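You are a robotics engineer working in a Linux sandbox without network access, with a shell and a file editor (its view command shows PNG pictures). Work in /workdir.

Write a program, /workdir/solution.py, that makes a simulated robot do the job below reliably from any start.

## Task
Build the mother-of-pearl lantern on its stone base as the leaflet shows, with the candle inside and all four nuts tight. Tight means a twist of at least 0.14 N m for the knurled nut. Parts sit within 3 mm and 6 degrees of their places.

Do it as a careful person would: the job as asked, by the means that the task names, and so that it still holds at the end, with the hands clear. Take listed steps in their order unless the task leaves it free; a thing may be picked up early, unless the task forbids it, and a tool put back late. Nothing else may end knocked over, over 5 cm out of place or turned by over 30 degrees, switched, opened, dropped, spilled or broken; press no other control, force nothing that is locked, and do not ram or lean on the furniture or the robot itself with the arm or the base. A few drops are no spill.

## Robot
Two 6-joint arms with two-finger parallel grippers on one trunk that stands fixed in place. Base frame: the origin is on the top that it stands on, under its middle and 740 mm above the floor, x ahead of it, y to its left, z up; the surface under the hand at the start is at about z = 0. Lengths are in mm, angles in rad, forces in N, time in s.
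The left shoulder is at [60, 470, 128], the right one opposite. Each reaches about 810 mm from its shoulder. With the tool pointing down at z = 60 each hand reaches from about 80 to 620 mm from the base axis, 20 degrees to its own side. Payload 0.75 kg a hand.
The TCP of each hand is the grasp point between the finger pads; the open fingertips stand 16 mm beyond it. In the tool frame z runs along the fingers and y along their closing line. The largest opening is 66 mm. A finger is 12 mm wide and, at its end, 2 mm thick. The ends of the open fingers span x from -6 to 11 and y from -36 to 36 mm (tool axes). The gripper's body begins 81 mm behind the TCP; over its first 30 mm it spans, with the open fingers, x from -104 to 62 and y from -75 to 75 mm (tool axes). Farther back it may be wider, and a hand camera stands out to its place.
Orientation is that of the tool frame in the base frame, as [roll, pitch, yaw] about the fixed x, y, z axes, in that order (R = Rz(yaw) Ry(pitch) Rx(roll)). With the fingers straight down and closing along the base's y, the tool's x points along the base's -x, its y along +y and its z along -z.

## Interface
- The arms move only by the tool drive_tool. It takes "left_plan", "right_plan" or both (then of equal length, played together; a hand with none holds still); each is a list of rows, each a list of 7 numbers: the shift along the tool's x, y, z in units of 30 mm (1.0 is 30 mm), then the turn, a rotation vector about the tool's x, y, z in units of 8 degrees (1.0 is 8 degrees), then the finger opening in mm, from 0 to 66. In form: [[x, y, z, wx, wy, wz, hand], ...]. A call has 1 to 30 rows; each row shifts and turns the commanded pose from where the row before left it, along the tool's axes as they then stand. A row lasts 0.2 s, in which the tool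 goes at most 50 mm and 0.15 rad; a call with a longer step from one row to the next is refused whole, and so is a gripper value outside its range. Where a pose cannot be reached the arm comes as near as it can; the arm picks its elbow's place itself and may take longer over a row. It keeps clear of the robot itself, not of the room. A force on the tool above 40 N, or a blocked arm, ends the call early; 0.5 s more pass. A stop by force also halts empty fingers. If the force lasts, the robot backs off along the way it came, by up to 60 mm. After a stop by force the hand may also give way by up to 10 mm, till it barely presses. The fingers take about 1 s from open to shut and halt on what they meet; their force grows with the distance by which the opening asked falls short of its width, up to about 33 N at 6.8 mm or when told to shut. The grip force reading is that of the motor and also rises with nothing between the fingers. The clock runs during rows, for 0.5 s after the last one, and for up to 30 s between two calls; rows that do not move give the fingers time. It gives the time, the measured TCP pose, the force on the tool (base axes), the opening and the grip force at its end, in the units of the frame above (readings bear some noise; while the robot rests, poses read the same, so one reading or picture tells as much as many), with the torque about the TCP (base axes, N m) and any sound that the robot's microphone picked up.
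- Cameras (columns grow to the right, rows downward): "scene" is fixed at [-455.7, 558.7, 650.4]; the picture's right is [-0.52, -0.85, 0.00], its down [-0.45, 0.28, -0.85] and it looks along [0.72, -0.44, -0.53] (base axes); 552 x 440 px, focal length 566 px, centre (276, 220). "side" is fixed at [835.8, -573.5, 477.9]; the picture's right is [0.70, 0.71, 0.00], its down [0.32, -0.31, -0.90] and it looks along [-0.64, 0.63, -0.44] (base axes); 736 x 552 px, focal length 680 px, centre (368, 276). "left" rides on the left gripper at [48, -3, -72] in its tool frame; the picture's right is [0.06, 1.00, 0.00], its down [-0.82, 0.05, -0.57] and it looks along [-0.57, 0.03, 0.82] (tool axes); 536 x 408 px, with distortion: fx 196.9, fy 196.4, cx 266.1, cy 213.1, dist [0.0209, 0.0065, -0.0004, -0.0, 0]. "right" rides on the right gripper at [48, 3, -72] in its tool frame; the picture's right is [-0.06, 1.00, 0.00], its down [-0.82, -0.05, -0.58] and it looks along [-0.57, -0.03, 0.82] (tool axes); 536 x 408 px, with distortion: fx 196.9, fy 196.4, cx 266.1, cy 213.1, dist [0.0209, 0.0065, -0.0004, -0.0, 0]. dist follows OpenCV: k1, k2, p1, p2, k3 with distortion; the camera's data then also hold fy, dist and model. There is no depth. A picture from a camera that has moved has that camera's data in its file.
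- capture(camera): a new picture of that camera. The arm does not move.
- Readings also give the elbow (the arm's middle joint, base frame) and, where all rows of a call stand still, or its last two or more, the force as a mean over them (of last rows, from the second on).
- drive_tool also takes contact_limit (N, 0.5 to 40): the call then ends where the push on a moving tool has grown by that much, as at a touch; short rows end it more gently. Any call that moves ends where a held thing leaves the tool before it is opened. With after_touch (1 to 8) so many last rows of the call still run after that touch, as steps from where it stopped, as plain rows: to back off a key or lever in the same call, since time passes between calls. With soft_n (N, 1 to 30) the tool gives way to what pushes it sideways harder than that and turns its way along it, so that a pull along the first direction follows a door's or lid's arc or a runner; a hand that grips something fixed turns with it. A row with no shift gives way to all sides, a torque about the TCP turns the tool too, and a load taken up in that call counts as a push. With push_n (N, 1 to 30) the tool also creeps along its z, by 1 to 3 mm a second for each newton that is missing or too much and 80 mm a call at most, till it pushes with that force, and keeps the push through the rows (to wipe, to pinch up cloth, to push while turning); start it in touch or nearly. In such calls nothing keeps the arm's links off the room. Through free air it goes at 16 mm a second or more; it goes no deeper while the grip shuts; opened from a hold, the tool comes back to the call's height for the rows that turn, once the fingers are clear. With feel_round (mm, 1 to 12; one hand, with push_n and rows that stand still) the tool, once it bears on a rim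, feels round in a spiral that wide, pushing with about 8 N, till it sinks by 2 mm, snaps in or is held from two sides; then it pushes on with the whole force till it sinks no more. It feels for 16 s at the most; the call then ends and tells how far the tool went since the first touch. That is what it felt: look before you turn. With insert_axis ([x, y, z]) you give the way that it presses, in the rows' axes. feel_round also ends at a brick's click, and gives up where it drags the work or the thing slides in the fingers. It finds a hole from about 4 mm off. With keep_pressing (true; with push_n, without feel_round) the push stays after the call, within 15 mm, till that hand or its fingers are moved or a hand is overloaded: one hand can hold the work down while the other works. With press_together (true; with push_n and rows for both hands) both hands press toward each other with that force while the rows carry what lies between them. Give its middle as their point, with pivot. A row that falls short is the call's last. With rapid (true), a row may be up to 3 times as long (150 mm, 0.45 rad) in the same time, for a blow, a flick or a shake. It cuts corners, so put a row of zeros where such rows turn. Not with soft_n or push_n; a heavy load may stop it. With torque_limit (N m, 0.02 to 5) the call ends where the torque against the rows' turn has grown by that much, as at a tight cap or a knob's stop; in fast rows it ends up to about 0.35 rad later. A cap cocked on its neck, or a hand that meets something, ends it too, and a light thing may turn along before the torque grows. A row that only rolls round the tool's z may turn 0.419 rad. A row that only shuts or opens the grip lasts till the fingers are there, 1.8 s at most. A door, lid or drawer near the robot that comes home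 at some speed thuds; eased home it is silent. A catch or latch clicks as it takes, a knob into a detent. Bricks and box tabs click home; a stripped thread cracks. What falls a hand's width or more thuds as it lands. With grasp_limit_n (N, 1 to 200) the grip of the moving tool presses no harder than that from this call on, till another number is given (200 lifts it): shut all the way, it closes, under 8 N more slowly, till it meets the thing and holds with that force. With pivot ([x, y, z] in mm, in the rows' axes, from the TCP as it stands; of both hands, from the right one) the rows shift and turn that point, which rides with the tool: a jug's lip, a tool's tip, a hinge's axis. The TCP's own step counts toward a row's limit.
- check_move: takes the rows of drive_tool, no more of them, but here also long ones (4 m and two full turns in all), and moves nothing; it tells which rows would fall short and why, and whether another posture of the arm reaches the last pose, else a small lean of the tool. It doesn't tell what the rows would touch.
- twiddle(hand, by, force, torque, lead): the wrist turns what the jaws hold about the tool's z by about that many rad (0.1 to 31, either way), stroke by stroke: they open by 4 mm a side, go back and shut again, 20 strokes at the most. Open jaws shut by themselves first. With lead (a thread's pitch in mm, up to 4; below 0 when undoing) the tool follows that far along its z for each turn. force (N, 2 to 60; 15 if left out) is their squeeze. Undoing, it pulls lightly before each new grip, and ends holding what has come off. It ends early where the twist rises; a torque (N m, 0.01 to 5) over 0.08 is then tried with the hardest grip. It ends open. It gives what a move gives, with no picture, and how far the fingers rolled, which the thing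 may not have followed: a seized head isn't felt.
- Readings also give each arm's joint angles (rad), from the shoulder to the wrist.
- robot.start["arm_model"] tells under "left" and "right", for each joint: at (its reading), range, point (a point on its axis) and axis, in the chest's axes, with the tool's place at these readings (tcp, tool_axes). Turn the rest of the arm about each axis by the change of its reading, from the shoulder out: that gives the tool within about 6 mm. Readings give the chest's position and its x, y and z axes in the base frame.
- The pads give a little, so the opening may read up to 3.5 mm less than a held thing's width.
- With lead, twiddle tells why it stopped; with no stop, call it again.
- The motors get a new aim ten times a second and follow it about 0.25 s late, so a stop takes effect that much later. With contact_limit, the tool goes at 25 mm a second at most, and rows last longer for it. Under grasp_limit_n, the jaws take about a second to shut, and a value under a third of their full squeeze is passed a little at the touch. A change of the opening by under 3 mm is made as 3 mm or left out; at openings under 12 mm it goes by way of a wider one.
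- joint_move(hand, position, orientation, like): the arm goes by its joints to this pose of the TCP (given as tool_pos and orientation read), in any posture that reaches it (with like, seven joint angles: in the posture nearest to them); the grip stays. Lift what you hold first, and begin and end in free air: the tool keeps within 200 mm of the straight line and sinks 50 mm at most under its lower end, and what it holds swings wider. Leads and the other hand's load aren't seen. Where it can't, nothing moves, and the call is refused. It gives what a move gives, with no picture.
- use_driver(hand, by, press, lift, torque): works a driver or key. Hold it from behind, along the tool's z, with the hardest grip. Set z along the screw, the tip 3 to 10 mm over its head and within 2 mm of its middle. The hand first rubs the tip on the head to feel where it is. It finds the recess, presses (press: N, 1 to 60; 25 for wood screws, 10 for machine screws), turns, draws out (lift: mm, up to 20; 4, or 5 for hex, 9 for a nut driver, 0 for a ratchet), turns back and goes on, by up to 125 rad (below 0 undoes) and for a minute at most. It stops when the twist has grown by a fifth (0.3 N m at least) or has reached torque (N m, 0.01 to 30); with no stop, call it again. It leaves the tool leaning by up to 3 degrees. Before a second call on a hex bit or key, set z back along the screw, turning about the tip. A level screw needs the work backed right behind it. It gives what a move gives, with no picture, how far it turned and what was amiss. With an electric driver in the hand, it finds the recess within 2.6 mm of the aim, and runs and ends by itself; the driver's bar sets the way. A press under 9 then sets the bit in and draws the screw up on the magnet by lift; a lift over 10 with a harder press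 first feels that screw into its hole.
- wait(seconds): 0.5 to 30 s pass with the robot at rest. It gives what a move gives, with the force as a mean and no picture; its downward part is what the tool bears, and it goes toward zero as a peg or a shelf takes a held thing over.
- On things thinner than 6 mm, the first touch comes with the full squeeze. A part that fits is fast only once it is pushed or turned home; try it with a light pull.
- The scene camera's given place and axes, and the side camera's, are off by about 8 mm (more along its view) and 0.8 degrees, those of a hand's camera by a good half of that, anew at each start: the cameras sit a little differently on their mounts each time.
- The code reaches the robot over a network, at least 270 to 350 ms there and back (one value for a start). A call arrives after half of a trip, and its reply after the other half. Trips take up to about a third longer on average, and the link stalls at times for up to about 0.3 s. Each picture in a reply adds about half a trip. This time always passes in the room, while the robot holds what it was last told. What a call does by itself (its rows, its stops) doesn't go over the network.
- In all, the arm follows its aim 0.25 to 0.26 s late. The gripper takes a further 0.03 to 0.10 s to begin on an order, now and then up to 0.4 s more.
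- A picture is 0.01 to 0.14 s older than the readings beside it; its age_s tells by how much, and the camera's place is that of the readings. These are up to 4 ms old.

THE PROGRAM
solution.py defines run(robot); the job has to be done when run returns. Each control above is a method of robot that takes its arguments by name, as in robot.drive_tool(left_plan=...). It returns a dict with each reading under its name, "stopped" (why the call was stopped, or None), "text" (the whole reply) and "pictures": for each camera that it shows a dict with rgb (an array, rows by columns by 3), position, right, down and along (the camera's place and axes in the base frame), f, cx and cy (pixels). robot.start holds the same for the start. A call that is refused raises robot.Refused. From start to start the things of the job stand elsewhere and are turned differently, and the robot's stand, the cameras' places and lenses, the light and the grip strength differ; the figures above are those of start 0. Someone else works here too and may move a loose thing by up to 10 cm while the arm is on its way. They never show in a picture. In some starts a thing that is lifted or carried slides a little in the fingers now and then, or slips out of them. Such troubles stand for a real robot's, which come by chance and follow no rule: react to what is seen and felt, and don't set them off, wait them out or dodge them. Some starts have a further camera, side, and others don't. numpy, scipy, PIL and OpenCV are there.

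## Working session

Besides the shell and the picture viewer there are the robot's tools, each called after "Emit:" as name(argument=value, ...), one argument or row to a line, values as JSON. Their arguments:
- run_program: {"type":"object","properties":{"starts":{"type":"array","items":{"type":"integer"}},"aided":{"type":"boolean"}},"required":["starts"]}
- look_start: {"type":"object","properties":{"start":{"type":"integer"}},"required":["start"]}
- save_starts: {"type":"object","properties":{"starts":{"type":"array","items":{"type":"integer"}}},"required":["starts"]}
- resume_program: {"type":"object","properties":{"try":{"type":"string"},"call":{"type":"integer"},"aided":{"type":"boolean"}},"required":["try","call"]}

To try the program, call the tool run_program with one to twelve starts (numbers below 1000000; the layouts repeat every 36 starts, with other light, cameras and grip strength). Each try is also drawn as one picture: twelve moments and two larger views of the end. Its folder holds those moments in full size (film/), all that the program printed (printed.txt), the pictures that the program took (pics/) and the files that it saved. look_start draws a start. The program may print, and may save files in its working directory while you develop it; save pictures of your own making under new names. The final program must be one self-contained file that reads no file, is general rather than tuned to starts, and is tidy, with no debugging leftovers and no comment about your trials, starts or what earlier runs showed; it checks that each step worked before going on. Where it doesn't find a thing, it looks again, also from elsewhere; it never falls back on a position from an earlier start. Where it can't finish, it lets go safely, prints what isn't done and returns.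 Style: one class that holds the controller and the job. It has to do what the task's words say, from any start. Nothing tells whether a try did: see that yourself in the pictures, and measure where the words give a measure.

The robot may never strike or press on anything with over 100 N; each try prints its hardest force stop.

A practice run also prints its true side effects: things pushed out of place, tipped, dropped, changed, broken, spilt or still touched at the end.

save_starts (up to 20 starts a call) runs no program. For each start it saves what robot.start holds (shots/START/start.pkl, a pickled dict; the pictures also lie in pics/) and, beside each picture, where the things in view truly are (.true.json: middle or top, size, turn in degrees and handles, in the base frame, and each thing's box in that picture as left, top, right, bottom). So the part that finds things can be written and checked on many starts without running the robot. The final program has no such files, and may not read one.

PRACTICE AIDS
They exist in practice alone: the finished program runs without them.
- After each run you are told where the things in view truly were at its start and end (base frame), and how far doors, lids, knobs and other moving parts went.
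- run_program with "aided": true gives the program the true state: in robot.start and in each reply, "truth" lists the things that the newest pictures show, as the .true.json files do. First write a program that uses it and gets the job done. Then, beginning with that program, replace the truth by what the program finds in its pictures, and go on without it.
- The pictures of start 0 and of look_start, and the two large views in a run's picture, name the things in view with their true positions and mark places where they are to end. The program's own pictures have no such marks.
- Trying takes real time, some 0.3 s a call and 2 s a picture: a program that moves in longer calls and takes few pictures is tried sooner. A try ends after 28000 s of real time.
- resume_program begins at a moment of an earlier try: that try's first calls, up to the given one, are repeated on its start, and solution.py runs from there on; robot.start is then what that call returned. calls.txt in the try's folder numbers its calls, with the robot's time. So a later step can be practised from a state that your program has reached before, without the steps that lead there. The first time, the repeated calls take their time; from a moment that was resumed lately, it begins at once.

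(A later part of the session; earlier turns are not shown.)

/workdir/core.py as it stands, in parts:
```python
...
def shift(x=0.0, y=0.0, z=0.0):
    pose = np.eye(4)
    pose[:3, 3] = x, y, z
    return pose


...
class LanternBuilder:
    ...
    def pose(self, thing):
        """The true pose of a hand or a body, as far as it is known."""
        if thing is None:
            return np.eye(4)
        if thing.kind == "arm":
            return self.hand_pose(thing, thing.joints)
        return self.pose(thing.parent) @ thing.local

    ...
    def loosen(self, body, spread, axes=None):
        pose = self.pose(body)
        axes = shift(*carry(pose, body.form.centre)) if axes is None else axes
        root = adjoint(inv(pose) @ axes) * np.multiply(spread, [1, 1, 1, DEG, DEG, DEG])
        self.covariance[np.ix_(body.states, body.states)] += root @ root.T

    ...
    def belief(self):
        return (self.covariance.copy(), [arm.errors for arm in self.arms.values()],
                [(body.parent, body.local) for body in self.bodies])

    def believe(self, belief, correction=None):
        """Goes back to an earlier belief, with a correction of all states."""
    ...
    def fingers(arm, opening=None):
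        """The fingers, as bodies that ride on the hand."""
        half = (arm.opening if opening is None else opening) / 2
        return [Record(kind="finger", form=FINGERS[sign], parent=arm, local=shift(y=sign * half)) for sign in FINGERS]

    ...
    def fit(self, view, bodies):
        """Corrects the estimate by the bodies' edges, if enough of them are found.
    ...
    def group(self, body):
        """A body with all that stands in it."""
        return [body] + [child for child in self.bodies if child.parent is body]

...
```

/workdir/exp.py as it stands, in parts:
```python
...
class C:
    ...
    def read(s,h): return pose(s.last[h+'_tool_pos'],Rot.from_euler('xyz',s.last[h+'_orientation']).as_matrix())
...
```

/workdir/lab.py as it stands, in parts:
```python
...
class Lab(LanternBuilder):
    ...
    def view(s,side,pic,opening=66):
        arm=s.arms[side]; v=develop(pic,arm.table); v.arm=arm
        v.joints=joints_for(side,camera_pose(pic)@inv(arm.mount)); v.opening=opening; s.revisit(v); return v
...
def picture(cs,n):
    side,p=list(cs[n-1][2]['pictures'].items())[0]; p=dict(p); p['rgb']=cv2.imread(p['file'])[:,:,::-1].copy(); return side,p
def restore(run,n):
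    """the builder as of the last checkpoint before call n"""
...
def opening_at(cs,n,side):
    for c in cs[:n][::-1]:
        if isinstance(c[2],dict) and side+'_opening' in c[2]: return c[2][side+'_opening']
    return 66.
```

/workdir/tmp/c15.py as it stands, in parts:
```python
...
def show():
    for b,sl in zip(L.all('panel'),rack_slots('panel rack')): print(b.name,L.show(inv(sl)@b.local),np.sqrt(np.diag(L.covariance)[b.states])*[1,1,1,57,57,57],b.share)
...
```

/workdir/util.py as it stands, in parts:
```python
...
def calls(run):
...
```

```bash
cd /workdir && cat src/d_filter.py; sed -n 246,379p src/h_handling.py
```

```text
# ---------------------------------------------------------------- the robot and its job

# An arm's errors: its camera's mount and, for each joint, a fixed offset, flex under load and a passing part.
MOUNT, OFFSET, FLEX, WANDER = slice(0, 6), slice(6, 12), slice(12, 18), slice(18, 24)
ARM_SPREAD = np.r_[[5.0] * 3, [0.6 * DEG] * 3, np.array([0.6, 1.0, 1.5, 2.5, 2.5, 2.5]) * DEG,
                   np.array([0, 2.0, 3.5, 12.0, 12.0, 0]) * DEG, np.array([0.6, 0.8, 1.0, 1.5, 1.5, 1.5]) * 1e-3]
LEAST_SHARE = 0.25  # of a thing's edges that a picture has to show for it to count
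PATIENCE = 40  # steps without progress before the job is given up; a setback counts three
Trouble = RuntimeError  # raised by a step that did not work


class LanternBuilder:
    """Controls both arms and builds the lantern."""

    def __init__(self, robot):
        self.robot = robot
        self.reading = robot.start
        self.rng = np.random.default_rng(0)
        self.covariance = np.zeros((0, 0))
        self.bodies, self.stands, self.setbacks = [], [], 0
        self.middle, self.middle_doubt = 0.0, 100.0  # of the table along y; the stone base stands there at first
        self.arms = {side: self.new_arm(side) for side in SHOULDERS}
        for kind in LOOKS:
            for _ in PARTS[kind].seats if kind in PARTS else [None]:
                self.new_body(kind)
        self.base = self.all("base")[0]
        for kind, (held, _, _) in RACKS.items():
            for part, slot in zip(self.all(held), rack_slots(kind)):
                part.parent, part.local = self.all(kind)[0], slot
                self.covariance[part.states, part.states] = np.square([0.5, 0.5, 0.1, 0.5 * DEG, 0.3 * DEG, 0.5 * DEG])

    # ---- what is known about the arms and the things

    def new_states(self, spread):
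        first = len(self.covariance)
        self.covariance = np.pad(self.covariance, (0, len(spread)))
        states = np.arange(first, first + len(spread))
        self.covariance[states, states] = np.square(spread)
        return states

    def new_arm(self, side):
        joints, table = self.read_joints(side), (0.1, 0.03, 5.2)
        for _ in range(3):
            table = develop(self.reading["pictures"][side], table).table
        return Record(
            kind="arm", side=side, mount=CAMERA_MOUNTS[side],
            table=table,  # the tones that the bare table has in its camera
            states=self.new_states(ARM_SPREAD), errors=np.zeros(len(ARM_SPREAD)),
            joints=joints, looked_from=joints,  # as read now, and at the last picture
            goal=joints, beyond=np.zeros(6), aim=None,  # where the joints should go, a correction, and their command
            way=np.zeros(6), travelled=[],  # the direction in which each joint last went, and those that went far
            leads=LEADS.copy(), lead_doubt=np.array([LEAD_SPREAD ** 2] * 6),
            opening=66.0, grip=66.0, held=None,  # the opening as read and as asked, and the part between the fingers
            parked=False, clear_above=0.0)  # the height at which the hand is out from among the things

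    def new_body(self, kind):
        self.bodies.append(Record(
            kind=kind, form=SHAPES[kind], states=self.new_states(np.zeros(6)),
            name=f"{kind} {len(self.all(kind)) + 1}",  # DEV
            parent=None, local=None, last=None,  # what carries it, its pose on that, and its pose when it was lost
            share=None, group_share=None,  # how much of its edges the last picture showed, and with its load
            seat=None, gate=0.0, rank=0, slack=False,  # how it rests; a slack nut is on its rod but not yet tight
            width=0, regrip=False, waits=False, handled=0, tried=[]))

    def read_joints(self, side):
        return np.delete(self.reading[side + "_joint angles"], 2) * JOINT_SIGNS[side]

    @staticmethod
    def joint_errors(arm, joints):
        return arm.errors[OFFSET] + arm.errors[WANDER] + arm.errors[FLEX] * gravity_load(chain(arm.side, joints))

    def hand_pose(self, arm, joints):
        return chain(arm.side, joints + self.joint_errors(arm, joints))[6]

    def pose(self, thing):
        """The true pose of a hand or a body, as far as it is known."""
        if thing is None:
            return np.eye(4)
        if thing.kind == "arm":
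            return self.hand_pose(thing, thing.joints)
        return self.pose(thing.parent) @ thing.local

    def camera(self, arm):
        return self.pose(arm) @ arm.mount @ motion(arm.errors[MOUNT])

    def sensitivity(self, thing):
        """How a hand or a body moves with each of the filter's states."""
        rows = np.zeros((6, len(self.covariance)))
        if thing is not None and thing.kind == "arm":
            frames = chain(thing.side, thing.joints)
            rows[:, thing.states[OFFSET]] = rows[:, thing.states[WANDER]] = twists = joint_twists(frames)
            rows[:, thing.states[FLEX]] = twists * gravity_load(frames)
        elif thing is not None:
            rows += self.sensitivity(thing.parent)
            rows[:, thing.states] = adjoint(self.pose(thing))
        return rows

    def locate(self, body, parent, pose, spread, axes=None):
        """Starts a body's estimate afresh; the spread (mm and degrees) is along the axes of a given pose."""
        body.parent, body.local = parent, inv(self.pose(parent)) @ pose
        self.covariance[body.states, :] = self.covariance[:, body.states] = 0
        self.loosen(body, spread, axes)

    def loosen(self, body, spread, axes=None):
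        pose = self.pose(body)
        axes = shift(*carry(pose, body.form.centre)) if axes is None else axes
        root = adjoint(inv(pose) @ axes) * np.multiply(spread, [1, 1, 1, DEG, DEG, DEG])
        self.covariance[np.ix_(body.states, body.states)] += root @ root.T

    def is_known(self, thing):
        return thing is None or thing.kind == "arm" or (thing.local is not None and self.is_known(thing.parent))

    def known(self):
        return [body for body in self.bodies if self.is_known(body)]

    def belief(self):
        return (self.covariance.copy(), [arm.errors for arm in self.arms.values()],
                [(body.parent, body.local) for body in self.bodies])

    def believe(self, belief, correction=None):
        """Goes back to an earlier belief, with a correction of all states."""
        self.covariance = belief[0].copy()
        correction = np.zeros(len(self.covariance)) if correction is None else correction
        for arm, errors in zip(self.arms.values(), belief[1]):
            arm.errors = errors + correction[arm.states]
        for body, (parent, local) in zip(self.bodies, belief[2]):
            body.parent, body.local = parent, None if local is None else local @ motion(correction[body.states])

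    def age(self, arm):
        """Forgets the arm's passing errors as it moves on."""
        keep = 0.95 * np.exp(-norm(arm.joints - arm.looked_from) / 0.6)
        states = arm.states[WANDER]
        arm.errors = np.r_[arm.errors[:WANDER.start], keep * arm.errors[WANDER]]
        self.covariance[states, :] *= keep
        self.covariance[:, states] *= keep
        self.covariance[states, states] += (1 - keep ** 2) * ARM_SPREAD[WANDER] ** 2
        arm.looked_from = arm.joints

    # ---- seeing

    @staticmethod
    def fingers(arm, opening=None):
        """The fingers, as bodies that ride on the hand."""
        half = (arm.opening if opening is None else opening) / 2
        return [Record(kind="finger", form=FINGERS[sign], parent=arm, local=shift(y=sign * half)) for sign in FINGERS]

    def other(self, arm):
        return next(other for other in self.arms.values() if other is not arm)

    def limb(self, arm):
        """An arm from its elbow on, as bodies."""
        forearm = Record(kind="forearm", form=FOREARM_SHAPE, parent=None, local=chain(arm.side, arm.joints)[3])
        return [forearm, Record(kind="palm", form=PALM, parent=arm, local=shift())] + self.fingers(arm)

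    def in_sight(self, view):
        return self.known() + self.limb(self.other(view.arm)) + self.fingers(view.arm)

    def scene(self, view, bodies):
        to_camera = inv(self.camera(view.arm))
        return [(body.form, to_camera @ self.pose(body)) for body in bodies]

    def measure(self, view, bodies, roots):
        """The bodies' visible edges, their candidates in the picture and how they move with the estimate."""
        samples = [edge_samples(view, form, pose) for form, pose in self.scene(view, bodies)]
        owner = np.repeat(np.arange(len(bodies)), [len(sample[0]) for sample in samples])
        points, places, normals, weights, plays = (np.concatenate(column) for column in zip(*samples))
        depth, material = cast(view, np.vstack([places, places - 2 * normals, places + 2 * normals]),
                               self.scene(view, self.in_sight(view)))
        depth, sides = depth.reshape(3, -1), material.reshape(3, -1)[1:]
        seen = (depth[0] > points[:, 2] - 1) & (depth[1:].min(0) > points[:, 2] - 25)
        if weights[seen].sum() < 3:
            return None
        owner, points, places, normals, weights = (a[seen] for a in (owner, points, places, normals, weights))
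        pull = normals * view.focal / points[:, 2:]
        pull = np.c_[pull, -(pull * points[:, :2]).sum(1) / points[:, 2]]
        gain = np.einsum("ni,nik->nk", np.c_[pull, np.cross(points, pull)], roots[owner])
        gain = np.c_[gain, (pull * plays[seen]).sum(1)]
        return Record(owner=owner, places=places, normals=normals, sides=sides[:, seen], weights=weights, gain=gain,
                      spread=float(np.percentile(norm(gain, axis=1), 90)))

    def fit(self, view, bodies):
        """Corrects the estimate by the bodies' edges, if enough of them are found.

        Gives the share of the expected edges that was found, or None where too few are in view.
        """
        arm, before = view.arm, self.belief()
        camera = self.camera(arm)
        own = self.sensitivity(arm)
        own[:, arm.states[MOUNT]] = adjoint(camera)
        relative = np.vstack([adjoint(inv(camera)) @ (self.sensitivity(arm if body.kind == "finger" else body) - own)
                              for body in bodies])
        sizes, ways = np.linalg.eigh(relative @ self.covariance @ relative.T)
        sizes, ways = np.sqrt(sizes[sizes > 1e-9]), ways[:, sizes > 1e-9]
        roots, spill = (ways * sizes).reshape(len(bodies), 6, -1), self.covariance @ relative.T @ ways / sizes
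        guess = np.zeros(len(sizes) + 1)
        for body in bodies:
            body.share = None
        for attempt in range(4):
            edges = self.measure(view, bodies, roots)
            if edges is None:
                self.believe(before)
                return None
            reach = min(int(3 * edges.spread) + 3, 36) if attempt == 0 else 4
            edges.offsets, edges.merits = edge_candidates(view, edges.places, edges.normals, edges.sides, reach)
            edges.offsets += (edges.gain[:, :-1] @ guess[:-1])[:, None]
            match = (settle_edges(edges, guess, np.geomspace(1.5, 0.7, 6)) if attempt
                     else match_edges(edges, edges.spread, self.rng))
            moved, guess = abs(edges.gain @ (match.guess - guess)).max(), match.guess
            self.believe(before, spill @ guess[:-1])
            if moved < 1.2:
                break
        support = match.support / np.array([body.form.contrast for body in bodies])[edges.owner]
        share = edges.weights @ support / edges.weights.sum()
        for index, body in enumerate(bodies):
            weights = edges.weights * (edges.owner == index)
            body.share = weights @ support / weights.sum() if weights.sum() > 3 else None
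        self.trace(view, bodies, edges, match, share)  # DEV
        if share < LEAST_SHARE:
            self.believe(before)
        else:
            self.covariance -= spill @ (np.eye(len(sizes)) - inv(match.certainty)[:-1, :-1]) @ spill.T
            self.covariance = (self.covariance + self.covariance.T) / 2
        return share

        def tool(rise=0.0):
            knurl = self.pose(self.base) @ shift(*nut.local[:3, 3]) @ shift(z=KNURL + rise)
            return knurl @ hold.like @ shift(z=-KNURL) @ hold.grasp.tool @ shift(OUTWARD, 0, -0.5)

        self.call_on(arm)
        self.travel(arm, tool(25), hold.grasp.opening)
        arm.clear_above = tool(25)[2, 3]
        self.look(arm)
        self.confirm_base()
        firm_strokes = 0
        for _ in range(16):
            for tries, enough in enumerate((0.9, 0.9, 0.9, 1.2, 1.5, 2.0)):
                miss = step_of(inv(tool()) @ self.pose(arm))
                self.note("  nut at %.1f" % height(), "share %.2f" % (nut.share or 0), miss[:3].round(1), "base", self.show(self.base.local))  # DEV
                if (abs(miss[:3]) < [enough, 2 * enough, 3.2]).all():
                    break
                self.glide(arm, tool(), 5, again=tries > 0)
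                self.look(arm)
            self.relax(arm)
            self.set_grip(arm, 0)
            if abs(arm.opening - nut.width) > 2.5:
                self.set_grip(arm, hold.grasp.opening)
                raise Trouble("the fingers did not get the nut on its rod")
            twist = self.roll(arm, STROKE, 0.2 if height() > 1.6 else 0.07, torque_limit=0.12) and self.firm_up(arm)
            sunk = max(height() - PITCH * (arm.joints[5] + STROKE) / (2 * np.pi), 0)
            self.set_grip(arm, hold.grasp.opening)
            self.locate(nut, self.base, self.pose(self.base) @ seat @ shift(z=sunk), [0.3, 0.3, 0.5, 0.5, 0.5, 0])
            self.roll(arm, -STROKE)
            self.look(arm, dragged=True)
            self.confirm_base()
            firm_strokes += twist > LEAST_TWIST
            if (twist > AMPLE_TWIST or firm_strokes >= 3) and height() < 2.5:
                nut.slack = False
                self.note("  tight at %.1f, twist %.3f" % (height(), twist), "base", self.show(self.base.local))  # DEV
                return self.withdraw(arm, arm.clear_above)
        raise Trouble("a nut does not come tight")

    # ---- the job

    def start(self):
        """Finds all things and marks the small parts that have to be moved aside before the lantern bars the way."""
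        for arm in self.arms.values():
            self.take_over(arm, raised(arm.side, arm.joints, max(280 - self.pose(arm)[2, 3], 5)))
        self.survey()
        for _ in range(2):
            if len(self.known()) < len(self.bodies):
                self.survey(again=True)
        self.stands = [Record(kind="stand", form=STAND, parent=None, local=shift(z=-14) @ frame.local)
                       for frame in self.all("frame") if frame.local is not None]
        self.make_room()

    def make_room(self):
        for part in self.all("nut") + self.all("cowl"):
            if part.local is not None and self.base.local is not None:
                holds = self.holds_at(self.station(part, None, part.local, self.crowded(part)))
                part.regrip = all(hold.cost > 1.5 for hold in holds)

    def undone(self):
        return [part for kind in PARTS for part in self.all(kind) if part.seat is None or part.slack]

    def pending(self):
        """The parts that the next step is about; one that no hand got at waits for as long as the leaflet allows."""
        undone = self.undone()
        urgent = [part for part in undone if (part.regrip or part.slack or part.rank) and not part.waits]
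        due = [part for part in undone if part.kind == undone[0].kind]
        return urgent[:1] or [part for part in due if not part.waits] or due[:1]

    def clear_hands(self):
        """Lifts a hand that was left among the things."""
        for arm in self.arms.values():
            height, arm.clear_above = arm.clear_above, 0.0
            if height > self.pose(arm)[2, 3] + 6:
                self.withdraw(arm, height)

    def advance(self, loose):
        """Takes the next step with some loose parts of one kind."""
        self.clear_hands()
        if self.base.local is None:
            return self.find_again(self.base)
        for arm in self.arms.values():
            if arm.held:
                move = self.next_leave(arm)
                if move: self.describe(move.leave)  # DEV
                return self.leave(move.leave) if move else self.put_down(arm)
        if loose[0].slack:
            return self.screw_down(loose[0])
        lost = [part for part in loose if not self.is_known(part)]
        if lost:
            return self.find_again(lost[0].parent or lost[0])
        move = self.next_take(loose)
        if not move:
            if loose[0].waits and loose[0].parent is None:
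                self.lose(loose[0])  # a new look may show that it rests in another way
            loose[0].waits = True
            raise Trouble(f"no hand can bring a {loose[0].kind} to its place")
        self.describe(move.take)  # DEV
        return self.take(move.take)

    def build(self):
        """Works through the leaflet's steps for as long as that gets it on."""
        fewest, patience = len(self.undone()), PATIENCE
        while self.undone() and patience > 0:
            self.checkpoint(None)  # DEV
            try:
                self.advance(self.pending())
                patience -= 1
            except Trouble as trouble:
                self.note("TROUBLE", trouble)  # DEV
                print(f"Setback: {trouble}.")
                patience, self.setbacks = patience - 3, self.setbacks + 1
            if len(self.undone()) < fewest:
                fewest, patience, self.setbacks = len(self.undone()), PATIENCE, 0

    def finish(self):
        """Sets down what is still held, parks the hands and tells what is not done."""
        for arm in self.arms.values():
            for step in (self.clear_hands, lambda: arm.held and self.put_down(arm), lambda: self.park(arm)):
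                try:
                    step()
                except Trouble as trouble:
                    print(f"Setback: {trouble}.")
        undone = [part.kind + " (not tight)" * part.slack for part in self.undone()]
        print("Not in place: " + ", ".join(undone) + "." if undone else "The lantern is built and its nuts are tight.")


def run(robot):
    """Does the whole job."""
    builder = LanternBuilder(robot)
    try:
        builder.start()
        builder.build()
    finally:
        builder.finish()
```

```bash
cd /workdir && cat lab.py; cat dev.py; grep -n "post" src/b_shapes.py
```

```text
import os; os.environ['OPENBLAS_NUM_THREADS']='1'
import sys; sys.path.insert(0,'/workdir')
import types
core=types.ModuleType('core'); sys.modules['core']=core
exec(compile(open('/workdir/core.py').read(),'/workdir/core.py','exec'),core.__dict__); exec(compile(open('/workdir/dev.py').read(),'/workdir/dev.py','exec'),core.__dict__)
from core import *
import time,pickle,glob,json
from util import *
class Lab(LanternBuilder):
    def __init__(s,start): super().__init__(Record(start=start,n0=0,calls=[]))
    def view(s,side,pic,opening=66):
        arm=s.arms[side]; v=develop(pic,arm.table); v.arm=arm
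        v.joints=joints_for(side,camera_pose(pic)@inv(arm.mount)); v.opening=opening; s.revisit(v); return v
    def keep(s,view): pass
    def checkpoint(s,kind): pass
def overlay(view,scale=2):
    im=cv2.resize(np.clip(view.rgb[:,:,::-1],0,255).astype(np.uint8),None,fx=scale,fy=scale,interpolation=cv2.INTER_CUBIC)
    for places,support,share in getattr(view,'marks',{}).values():
        for (u,v),g in zip(places,support):
            col=(255,0,255) if share<0.25 else (0,255,0) if g>0.3 else (0,200,255) if g>0.1 else (0,0,255)
            cv2.circle(im,(int(((u+.5)*scale-.5)*16),int(((v+.5)*scale-.5)*16)),18,col,-1,cv2.LINE_AA,4)
    return im
def start_of(n): return pickle.load(open(f'/workdir/shots/{n}/start.pkl','rb'))
def truth(n):
    T={}
    for f in glob.glob(f'/workdir/shots/{n%36}/pics/*.true.json'):
        for t in json.load(open(f))['things']: T[(t['name'],*t['centre'])]=t
    return list(T.values())
def picture(cs,n):
    side,p=list(cs[n-1][2]['pictures'].items())[0]; p=dict(p); p['rgb']=cv2.imread(p['file'])[:,:,::-1].copy(); return side,p
def restore(run,n):
    """the builder as of the last checkpoint before call n"""
    f=[f for f in sorted(glob.glob(f'/workdir/runs/{run}/ck*.pkl')) if int(f[-8:-4])<n][-1]
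    L=Lab.__new__(Lab); L.__dict__.update(pickle.load(open(f,'rb'))); L.robot=Record(n0=n,calls=[])
    for b in L.bodies: b.form=SHAPES[b.kind]; b.__dict__.setdefault("rank",0); b.__dict__.setdefault("tried",[])
    L.__dict__.setdefault('middle',L.base.local[1,3] if L.base.local is not None else 0); L.__dict__.setdefault('middle_doubt',0)
    for a in L.arms.values(): a.__dict__.setdefault('goal',a.joints); a.__dict__.setdefault('beyond',np.zeros(6))
    for a in L.arms.values(): a.__dict__.setdefault('table',Lab(calls(run)[0]).arms[a.side].table)
    L.__dict__.setdefault('stands', []); L.__dict__.setdefault('setbacks', 0)
    return L
def opening_at(cs,n,side):
    for c in cs[:n][::-1]:
        if isinstance(c[2],dict) and side+'_opening' in c[2]: return c[2][side+'_opening']
    return 66.


# ---- development only ----
import pickle as _pickle, time as _time, os as _os, traceback as _tb
np.set_printoptions(suppress=True, linewidth=200, precision=2)
class _Recorder:
    def __init__(self, robot):
        self._r = robot; self.Refused = robot.Refused; self.start = robot.start; self.calls = []; self.n0 = 0
    def __getattr__(self, name):
        def call(**kw):
            try:
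                out = getattr(self._r, name)(**kw)
            except self.Refused as e:
                self.calls.append((name, kw, 'REFUSED ' + str(e))); raise
            slim = dict(out); slim['pictures'] = {c: {k: v for k, v in p.items() if k != 'rgb'} for c, p in out.get('pictures', {}).items()}
            self.calls.append((name, kw, slim))
            return out
        return call
_moves = []
def _n(s): return s.robot.n0 + len(s.robot.calls)
def _note(s, *a): print('%4d' % _n(s), *a, flush=True)
def _trace(s, view, bodies, edges, match, share):
    if not hasattr(view, 'marks'): view.marks = {}
    view.marks[getattr(bodies[0], 'name', 'f')] = (edges.places, match.support, share)
def _keep(s, view):
    im = cv2.resize(np.clip(view.rgb[:, :, ::-1], 0, 255).astype(np.uint8), None, fx=2, fy=2, interpolation=cv2.INTER_CUBIC)
    for places, support, share in getattr(view, 'marks', {}).values():
        for (u, v), g in zip(places, support):
            col = (255, 0, 255) if share < 0.25 else (0, 255, 0) if g > 0.3 else (0, 200, 255) if g > 0.1 else (0, 0, 255)
            cv2.circle(im, (int(((u + .5) * 2 - .5) * 16), int(((v + .5) * 2 - .5) * 16)), 18, col, -1, cv2.LINE_AA, 4)
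    cv2.imwrite('o%04d.jpg' % _n(s), im, [cv2.IMWRITE_JPEG_QUALITY, 80])
def _tally(s, arm, start, path, learn):
    _moves.append(dict(n=_n(s), side=arm.side, start=start, path=np.array(path), end=arm.joints, aim=arm.aim, way=arm.way, leads=arm.leads.copy(), learn=learn, held=arm.held and arm.held.kind))
def _show(s, T):
    d = step_of(T); return '(%.1f %.1f %.1f | %.1f %.1f %.1f)' % (*d[:3], *(d[3:] / DEG))
def _describe(s, h):
    s.note('LEAVE' if h.arm.held else 'TAKE', (h.arm.held or h.station.part).name, h.arm.side, 'tilt %.0f' % np.degrees(np.arctan2(h.grasp.tool[0, 2], -h.grasp.tool[2, 2])),
           '%s seat %s q %s cost %.1f drop %d' % (s.place_of(h.station)[:3, 3].round(), h.station.seat, s.joints_to(h.arm, s.place_of(h.station) @ h.like @ h.grasp.tool).round(2), h.cost, h.drop))
def _checkpoint(s, kind):
    d = {k: v for k, v in s.__dict__.items() if k != 'robot'}
    _pickle.dump(d, open('ck%04d.pkl' % _n(s), 'wb'))
for _k, _v in dict(note=_note, trace=_trace, keep=_keep, tally=_tally, show=_show, describe=_describe, checkpoint=_checkpoint).items(): setattr(LanternBuilder, _k, _v)
def _resume(robot, path):
    s = LanternBuilder.__new__(LanternBuilder); s.__dict__.update(_pickle.load(open(path, 'rb'))); s.robot = robot
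    robot.n0 = int(path[-8:-4])
    for b in s.bodies: b.form = SHAPES[b.kind]; b.__dict__.setdefault('slack', False); b.__dict__.setdefault('rank', 0); b.__dict__.setdefault('tried', [])
    s.__dict__.setdefault('middle',s.base.local[1,3]); s.__dict__.setdefault('middle_doubt',0)
    for a in s.arms.values(): a.__dict__.setdefault('goal',a.joints); a.__dict__.setdefault('beyond',np.zeros(6))
    for a in s.arms.values(): a.__dict__.setdefault('table',(0.08,0.02,5.1))
    s.__dict__.setdefault('stands', []); s.__dict__.setdefault('setbacks', 0)
    return s
_run = run
def main(robot): _run(robot)
def run(robot):
    rec = _Recorder(robot)
    try:
        main(rec)
    except Exception:
        print(_tb.format_exc()[-400:])
    finally:
        _pickle.dump((robot.start, rec.calls), open('calls.pkl', 'wb')); _pickle.dump(_moves, open('moves.pkl', 'wb'))
        print('calls', len(rec.calls), 'cpu %.0f' % _time.process_time(), ' ' * 1500)
112:def post_shape():
153:    "post rack": shape(block(rectangle(50, 220), 0, 12, PINE)
157:    "post": post_shape(),
177:RACKS = {"post rack": ("post", 54, 12), "panel rack": ("panel", 46, 5), "pane rack": ("pane", 46, 5)}
182:LOOKS = {"base": (WOOD, QUARTER), "leaflet": (PRINT, (-12, 0, 12)), "post rack": (PINE, HALF),
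185:         "post": (EBONY, QUARTER), "panel": (INLAY, HALF), "pane": (SHELL, HALF)}
200:    "post": [(0, shift()), (1, lying(11, 104))],
289:    "post": Record(grasps=grasps((0, 0, 91), 22, LEANING), likes=turns_about_z(4),
294:                    gate=POST_TOP - DECK, guide="post", drop=48),
297:                   guide="post", drop=0),
310:    "post": grasps((0, 0, 98), 22, AWKWARD),
322:    "post": grasps((0, 0, 72), 22, TIPPING, beyond=11),
```

```bash
cd /workdir && python - <<'E'
import re,glob,numpy as np,collections
S=collections.defaultdict(list); slid=[]
for d in sorted(glob.glob('runs/03[3568]_start*')):
    L=open(d+'/printed.txt').read().splitlines(); kind=None
    for l in L:
        m=re.match(r'\s*(\d+) TAKE (\w+)',l)
        if m: kind=m.group(2)
        m=re.match(r'\s*(\d+) held \((.*)\) share ([\d.]+)',l)
        if m: S[kind].append((float(m.group(3)),d[5:],m.group(1),m.group(2)))
        if 'TROUBLE' in l and 'slid' in l: slid.append((d[5:],l.strip()[:60]))
for k,v in S.items():
    print(k,len(v),np.percentile([x[0] for x in v],[0,2,5,25,50,75,100]).round(2))
    if k in('post','cup','candle','frame','cowl'):
        for x in sorted(v)[:4]: print('   ',x)
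print(len(slid))
c=collections.Counter((a,b.split('the ')[1].split()[0]) for a,b in slid); print(c)
E
```

```text
nut 266 [0.47 0.55 0.59 0.67 0.74 0.78 1.22]
cup 63 [0.41 0.43 0.43 0.49 0.55 0.59 0.65]
    (0.41, '036_start269', '87', '-0.8 0.2 -0.5 | 0.0 -1.2 -0.0')
    (0.43, '033_start233', '86', '0.8 -0.0 -0.3 | -0.1 -0.7 0.1')
    (0.43, '035_start243', '84', '0.6 0.1 1.0 | 0.2 -0.6 0.0')
    (0.43, '036_start259', '64', '-0.7 0.1 -0.3 | -0.0 -1.0 -0.0')
candle 54 [0.32 0.33 0.37 0.41 0.42 0.44 0.55]
    (0.32, '036_start260', '168', '-0.9 0.0 -0.3 | 0.2 -1.5 -0.1')
    (0.33, '038_start273', '147', '-0.4 0.1 1.0 | -0.3 0.0 -0.1')
    (0.36, '036_start263', '155', '-1.4 -0.1 -0.2 | -0.4 -1.4 -0.0')
    (0.37, '033_start236', '103', '-1.5 0.1 0.4 | 0.0 -2.7 -0.0')
post 217 [0.27 0.39 0.41 0.49 0.53 0.58 0.71]
    (0.27, '038_start270', '181', '-0.2 0.1 0.6 | 0.3 -0.4 -0.1')
    (0.37, '036_start259', '221', '-1.0 -0.3 0.9 | -0.8 0.6 0.1')
    (0.38, '036_start262', '104', '0.1 0.1 -0.3 | 0.4 0.3 0.0')
    (0.38, '036_start264', '111', '-0.8 0.2 -1.3 | 0.5 -0.5 0.1')
panel 240 [0.39 0.42 0.44 0.54 0.59 0.65 0.74]
pane 186 [0.51 0.58 0.63 0.73 0.78 0.82 0.95]
frame 47 [0.47 0.48 0.49 0.56 0.58 0.6  0.64]
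    (0.47, '033_start228', '581', '0.6 -0.4 -1.1 | 0.5 0.2 0.1')
    (0.48, '035_start257', '621', '-0.5 -0.4 -1.1 | 0.2 -0.2 0.3')
    (0.49, '038_start275', '609', '0.8 -0.5 0.3 | 0.1 -0.0 0.1')
    (0.5, '033_start235', '707', '0.4 -0.5 0.3 | 0.0 0.1 0.1')
cowl 56 [0.47 0.48 0.5  0.57 0.64 0.69 0.75]
    (0.47, '038_start274', '1195', '1.5 -0.2 0.0 | -0.1 -2.8 -0.0')
    (0.48, '035_start252', '1019', '-0.3 0.3 0.4 | 0.2 0.0 -0.1')
    (0.49, '035_start244', '1095', '2.7 -0.0 -0.9 | -0.3 -2.1 0.2')
    (0.51, '033_start233', '1044', '0.6 -0.1 -0.4 | -0.0 0.2 -0.0')
51
Counter({('038_start270', 'post'): 9, ('035_start254', 'nut'): 4, ('035_start243', 'nut'): 3, ('033_start232', 'panel'): 2, ('033_start232', 'nut'): 2, ('033_start238', 'panel'): 2, ('033_start227', 'nut'): 1, ('033_start228', 'pane'): 1, ('033_start228', 'nut'): 1, ('033_start229', 'nut'): 1, ('033_start229', 'panel'): 1, ('033_start229', 'pane'): 1, ('033_start230', 'panel'): 1, ('033_start233', 'nut'): 1, ('035_start243', 'frame'): 1, ('035_start247', 'panel'): 1, ('035_start247', 'pane'): 1, ('035_start251', 'post'): 1, ('035_start251', 'pane'): 1, ('035_start251', 'frame'): 1, ('035_start256', 'panel'): 1, ('035_start257', 'pane'): 1, ('036_start260', 'cup'): 1, ('036_start260', 'nut'): 1, ('036_start267', 'post'): 1, ('036_start267', 'panel'): 1, ('036_start267', 'frame'): 1, ('038_start270', 'panel'): 1, ('038_start271', 'post'): 1, ('038_start275', 'nut'): 1, ('038_start275', 'cowl'): 1, ('038_start277', 'cup'): 1, ('038_start277', 'post'): 1, ('038_start279', 'nut'): 1, ('038_start281', 'pane'): 1})
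```

```bash
cd /workdir && python mk.py core && cat > tmp/held1.py <<'E'
import sys; sys.path.insert(0,'/workdir')
from lab import *
run='038_start270'; st,cs=calls(run)
for n in (181,184):
    L=restore(run,182)
    side,p=picture(cs,n); v=L.view(side,p,opening_at(cs,n,side)); arm=L.arms[side]; part=arm.held
    L.fit(v,L.fingers(arm))
    before=L.belief()
    for dz in (0,4,8,12,16):
      for spread in ([1,0.1,1,0.2,1.5,0.2],[5,0.1,5,0.2,8,0.2],[9,0.1,9,0.2,8,0.2]):
        L.believe(before); l0=part.local
        part.local=inv(L.pose(arm))@shift(z=-dz)@L.pose(part)
        L.loosen(part,spread,L.pose(arm))
        t=time.time(); s=L.fit(v,[part])
        print(n,dz,spread[0],'%.2f'%s,L.show(part.local@inv(l0)),'%.2f s'%(time.time()-t))
E
python tmp/held1.py; sed -n 275,327p src/b_shapes.py; grep -n "def match_edges" -A45 src/c_pictures.py
```

```text
181 0 1 0.27 (-0.1 -0.0 0.5 | -0.0 0.0 -0.1) 0.02 s
181 0 5 0.37 (2.3 0.0 16.0 | 0.1 2.4 -0.0) 0.03 s
181 0 9 0.32 (0.5 -0.0 14.6 | 0.1 3.8 0.1) 0.03 s
181 4 1 0.29 (1.0 -0.0 4.6 | 0.0 0.3 0.0) 0.02 s
181 4 5 0.40 (3.8 -0.1 20.1 | 0.0 1.3 -0.1) 0.03 s
181 4 9 0.41 (3.6 -0.1 20.9 | 0.1 1.5 -0.0) 0.03 s
181 8 1 0.33 (2.1 -0.1 9.0 | 0.0 -0.2 0.1) 0.02 s
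181 8 5 0.63 (4.9 -0.2 25.0 | 0.0 0.7 0.2) 0.03 s
181 8 9 0.63 (4.8 -0.2 25.1 | 0.0 0.7 0.2) 0.03 s
181 12 1 0.34 (1.5 -0.1 11.4 | 0.0 1.3 0.2) 0.02 s
181 12 5 0.63 (4.8 -0.2 25.1 | 0.0 0.7 0.2) 0.03 s
181 12 9 0.63 (4.8 -0.2 25.1 | 0.0 0.7 0.2) 0.03 s
181 16 1 0.40 (3.3 -0.0 17.5 | 0.0 1.6 -0.1) 0.02 s
181 16 5 0.64 (4.8 -0.2 25.1 | 0.0 0.7 0.2) 0.03 s
181 16 9 0.63 (4.8 -0.2 25.2 | 0.0 0.7 0.2) 0.03 s
184 0 1 0.26 (-0.9 0.1 -0.8 | -0.2 4.5 -0.1) 0.02 s
184 0 5 0.31 (-2.9 -0.1 1.2 | -0.1 8.0 0.2) 0.03 s
184 0 9 0.31 (-2.9 -0.1 1.2 | -0.1 8.0 0.2) 0.04 s
184 4 1 0.27 (2.2 0.0 5.6 | -0.0 3.8 0.2) 0.03 s
184 4 5 0.39 (4.8 -0.1 22.3 | -0.1 7.6 0.2) 0.03 s
184 4 9 0.38 (4.6 -0.1 22.9 | -0.1 7.8 0.2) 0.03 s
184 8 1 0.29 (1.7 -0.0 7.0 | -0.1 4.4 0.1) 0.02 s
184 8 5 0.60 (5.9 -0.1 25.2 | -0.2 7.0 0.2) 0.03 s
184 8 9 0.60 (5.9 -0.1 25.3 | -0.2 7.0 0.2) 0.03 s
184 12 1 0.30 (3.1 0.0 11.4 | -0.2 4.6 -0.1) 0.02 s
184 12 5 0.60 (5.9 -0.1 25.3 | -0.2 7.0 0.2) 0.03 s
184 12 9 0.60 (5.8 -0.1 25.4 | -0.2 7.0 0.2) 0.03 s
184 16 1 0.31 (3.8 -0.2 15.0 | -0.2 4.8 0.3) 0.02 s
184 16 5 0.60 (5.8 -0.1 25.3 | -0.2 7.0 0.2) 0.03 s
184 16 9 0.60 (5.8 -0.1 25.4 | -0.2 7.0 0.2) 0.03 s
LEAST_TWIST, AMPLE_TWIST = 0.18, 0.29  # N m as read: the wrist's friction comes on top of the 0.14 N m that are asked

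# The tilts of the hand (degrees) that may be used on a part, each with its cost.
LEANING = {0: 0.3, 12: 0.0, 24: 0.4, 36: 1.5, -12: 1.0}
AWKWARD = {-24: 3.0, -12: 2.0, 0: 2.0, 12: 2.0, 24: 2.0, 36: 2.5, 48: 3.0}
TIPPING = {-132: 0.0, -60: 0.5, -45: 0.0, -30: 0.0, 30: 0.0, 45: 0.0, 60: 0.5, 90: 0.0, 132: 0.0}

# In the leaflet's order. Seats are in the base's frame; the gate is the height above a seat at which the part has to
# find an opening; the guide is the kind of part that forms that opening; a part may slide its last mm (drop) by itself.
PARTS = {
    "cup": Record(grasps=grasps((0, 0, 25), 46, {0: 0, -5: 0.2, 5: 0.2}), likes=turns_about_z(24),
                  seats=[shift(z=30)], gate=5.8, guide=None, drop=0),
    "candle": Record(grasps=grasps((0, 0, 38), 36, {0: 0, -7: 0.2, 7: 0.1}), likes=turns_about_z(24),
                     seats=[shift(z=34)], gate=16, guide="cup", drop=0),
    "post": Record(grasps=grasps((0, 0, 91), 22, LEANING), likes=turns_about_z(4),
                   seats=[shift(x, y, POST_FOOT) for x, y in RODS], gate=ROD_TIP - POST_FOOT, guide=None, drop=0),
    "panel": Record(grasps=[grasp for tilt in (0, -6, 12, 24, 36, 48)
                            for grasp in grasps((min(tilt * 0.7, 12), 0, 42), 4, {tilt: abs(tilt) / 30}, 8)],
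                    likes=turns_about_z(2), seats=[turn @ shift(0, 44, DECK) for turn in turns_about_z(4)],
                    gate=POST_TOP - DECK, guide="post", drop=48),
    "pane": Record(grasps=grasps((0, 0, 54), 4, LEANING, 8), likes=turns_about_z(2),
                   seats=[turn @ shift(0, 44, DECK + 40) for turn in turns_about_z(4)], gate=POST_TOP - DECK - 40,
                   guide="post", drop=0),
    "frame": Record(grasps=grasps((0, 42.6, 2.5), 35, {0: 0, 12: 0.3, 24: 1.0}, 7, 3, 15), likes=turns_about_z(4),
                    seats=[shift(z=POST_TOP)], gate=ROD_TIP - POST_TOP, guide=None, drop=0),
    "nut": Record(grasps=grasps((0, 0, 22), 22, {0: 0}, ahead=0), likes=turns_about_z(24),
                  seats=[shift(x, y, FRAME_TOP) for x, y in RODS], gate=ROD_TIP - FRAME_TOP, guide=None, drop=0),
    "cowl": Record(grasps=grasps((0, 0, 34), 18.4, {0: 0, 12: 0.2, 24: 1.0}, 7, 1, 14), likes=turns_about_z(24),
                   seats=[shift(z=POST_TOP + 2.6)], gate=7.4, guide="frame", drop=0),
}

# Further grasps, for a part that stands where the usual ones do not get at it.
SPARE_GRASPS = {
    "cup": grasps((0, 0, 13), 46, AWKWARD, beyond=10),
    "candle": grasps((0, 0, 28), 36, AWKWARD, beyond=10),
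    "post": grasps((0, 0, 98), 22, AWKWARD),
    "panel": [grasp for x in (-18, 0, 18) for grasp in grasps((x, 0, 32), 4, AWKWARD, 8, beyond=12)],
    "pane": [grasp for x in (-18, 0, 18) for grasp in grasps((x, 0, 48), 4, AWKWARD, 8, beyond=12)],
    "frame": grasps((0, 42.6, 3.5), 35, AWKWARD, 7, 3, 15),
    "nut": grasps((0, 0, 13), 22, AWKWARD | {60: 4.0}, beyond=10),
    "cowl": grasps((0, 0, 36), 18.4, AWKWARD, 7, 1, 14),
}

# Grasps by which a fallen part is turned on the table or tipped up; a plate goes by its edges onto its end first.
TIPPING_GRASPS = {
    "cup": grasps((0, 0, 11), 46, TIPPING, beyond=6),
    "candle": grasps((0, 0, 24), 36, TIPPING, beyond=6),
    "post": grasps((0, 0, 72), 22, TIPPING, beyond=11),
    "nut": grasps((0, 0, 12), 22, TIPPING | {138: 0.0, 156: 0.5, 180: 0.5, -156: 0.5}, beyond=11)
    + grasps((0, 0, 0), 21.6, {0: 1.0}, beyond=9, axes=shift(z=10.8) @ spin(0, np.pi / 2)),
} | {kind: grasps((-22, 0, height - 12), 4, {45: 0}, 8, beyond=6)
     + grasps((0, 0, 52), height, TIPPING, beyond=17, axes=inv(ON_END[kind]) @ spin(2, np.pi / 2))
     for kind, height in (("panel", 40), ("pane", 58))}
141:def match_edges(edges, spread, rng):
142-    """The best agreement of the edges within the estimate's spread (in pixels)."""
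143-    starts = np.zeros((1, edges.gain.shape[1]))
144-    blur = float(np.clip(spread / 3, 1.2, 3.5))
145-    if spread > 1.2:
146-        _, sizes, ways = np.linalg.svd(edges.gain, full_matrices=False)
147-        ways = ways[:max(1, (sizes / np.sqrt(len(edges.gain)) > blur / 3).sum())]
148-        trials = rng.normal(0, 1.3, (600, len(ways))) @ ways
149-        some = slice(None, None, len(edges.gain) // 150 + 1)
150-        miss = edges.offsets[some] - (trials @ edges.gain[some].T)[:, :, None]
151-        worth = np.log((edges.merits[some] * np.exp(-0.5 * (miss / blur) ** 2)).max(2) + 0.12) @ edges.weights[some]
152-        starts = np.vstack([starts, trials[np.argsort(0.3 * (trials ** 2).sum(1) - worth)[:5]]])
153-    return max((settle_edges(edges, start, np.geomspace(blur, 0.7, 9)) for start in starts), key=lambda fit: fit.worth)
154-
155-
156-BORDER = 60
157-
158-
159-def unexplained(view, scene):
160-    """At half size and with a border: how much each pixel speaks for each material, and where nothing known is."""
161-    size = tuple(view.size // 2)
162-    drawn = paint(view, scene, np.zeros(size[::-1], np.uint8), 0.5, 0.5)
163-    free = (cv2.dilate(drawn, np.ones((3, 3))) == 0) & view.valid[::2, ::2]
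164-    evidence = np.array([1.6 * cv2.resize(layer, size, interpolation=cv2.INTER_AREA) - 0.6 for layer in view.likeness])
165-    return np.pad(evidence * free, ((0, 0), (BORDER, BORDER), (BORDER, BORDER))), np.pad(free, BORDER)
166-
167-
168-def rate_pose(view, search, pose):
169-    """How well a thing in a pose covers its materials, with bare table around it; up to 1."""
170-    pose = search.to_camera @ pose
171-    places = project(view, carry(pose, search.corners)) / 2 + BORDER
172-    left, top = np.clip(places.min(0) - 4, 0, np.array(search.free.shape[::-1]) - 1).astype(int)
173-    right, bottom = np.clip(places.max(0) + 6, (left + 1, top + 1), search.free.shape[::-1]).astype(int)
174-    drawn = paint(view, [(form, pose @ slot) for form, slot in search.members],
175-                  np.zeros((bottom - top, right - left), np.uint8), (np.array([left, top]) - BORDER) * 2 + 0.5, 0.5)
176-    window, free = search.evidence[:, top:bottom, left:right], search.free[top:bottom, left:right]
177-    sums = np.bincount(drawn.ravel(), np.take_along_axis(window, drawn[None], 0).ravel(), len(window))
178-    counts = np.bincount(drawn[free], minlength=len(window))
179-    counts[search.telling] = np.count_nonzero(drawn == search.telling)
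180-    if counts[search.telling] < 6:
181-        return -1.0
182-    roots = np.sqrt(counts[1:])
183-    around = (cv2.dilate(drawn, np.ones((7, 7))) > 0) & (cv2.dilate(drawn, np.ones((3, 3))) == 0)
184-    bare = window[TABLE][around].sum() / max(around.sum(), 1)
185-    return (sums[1:] / np.maximum(roots, 1)).sum() / roots.sum() - 0.45 * (1 - bare)
186-
```

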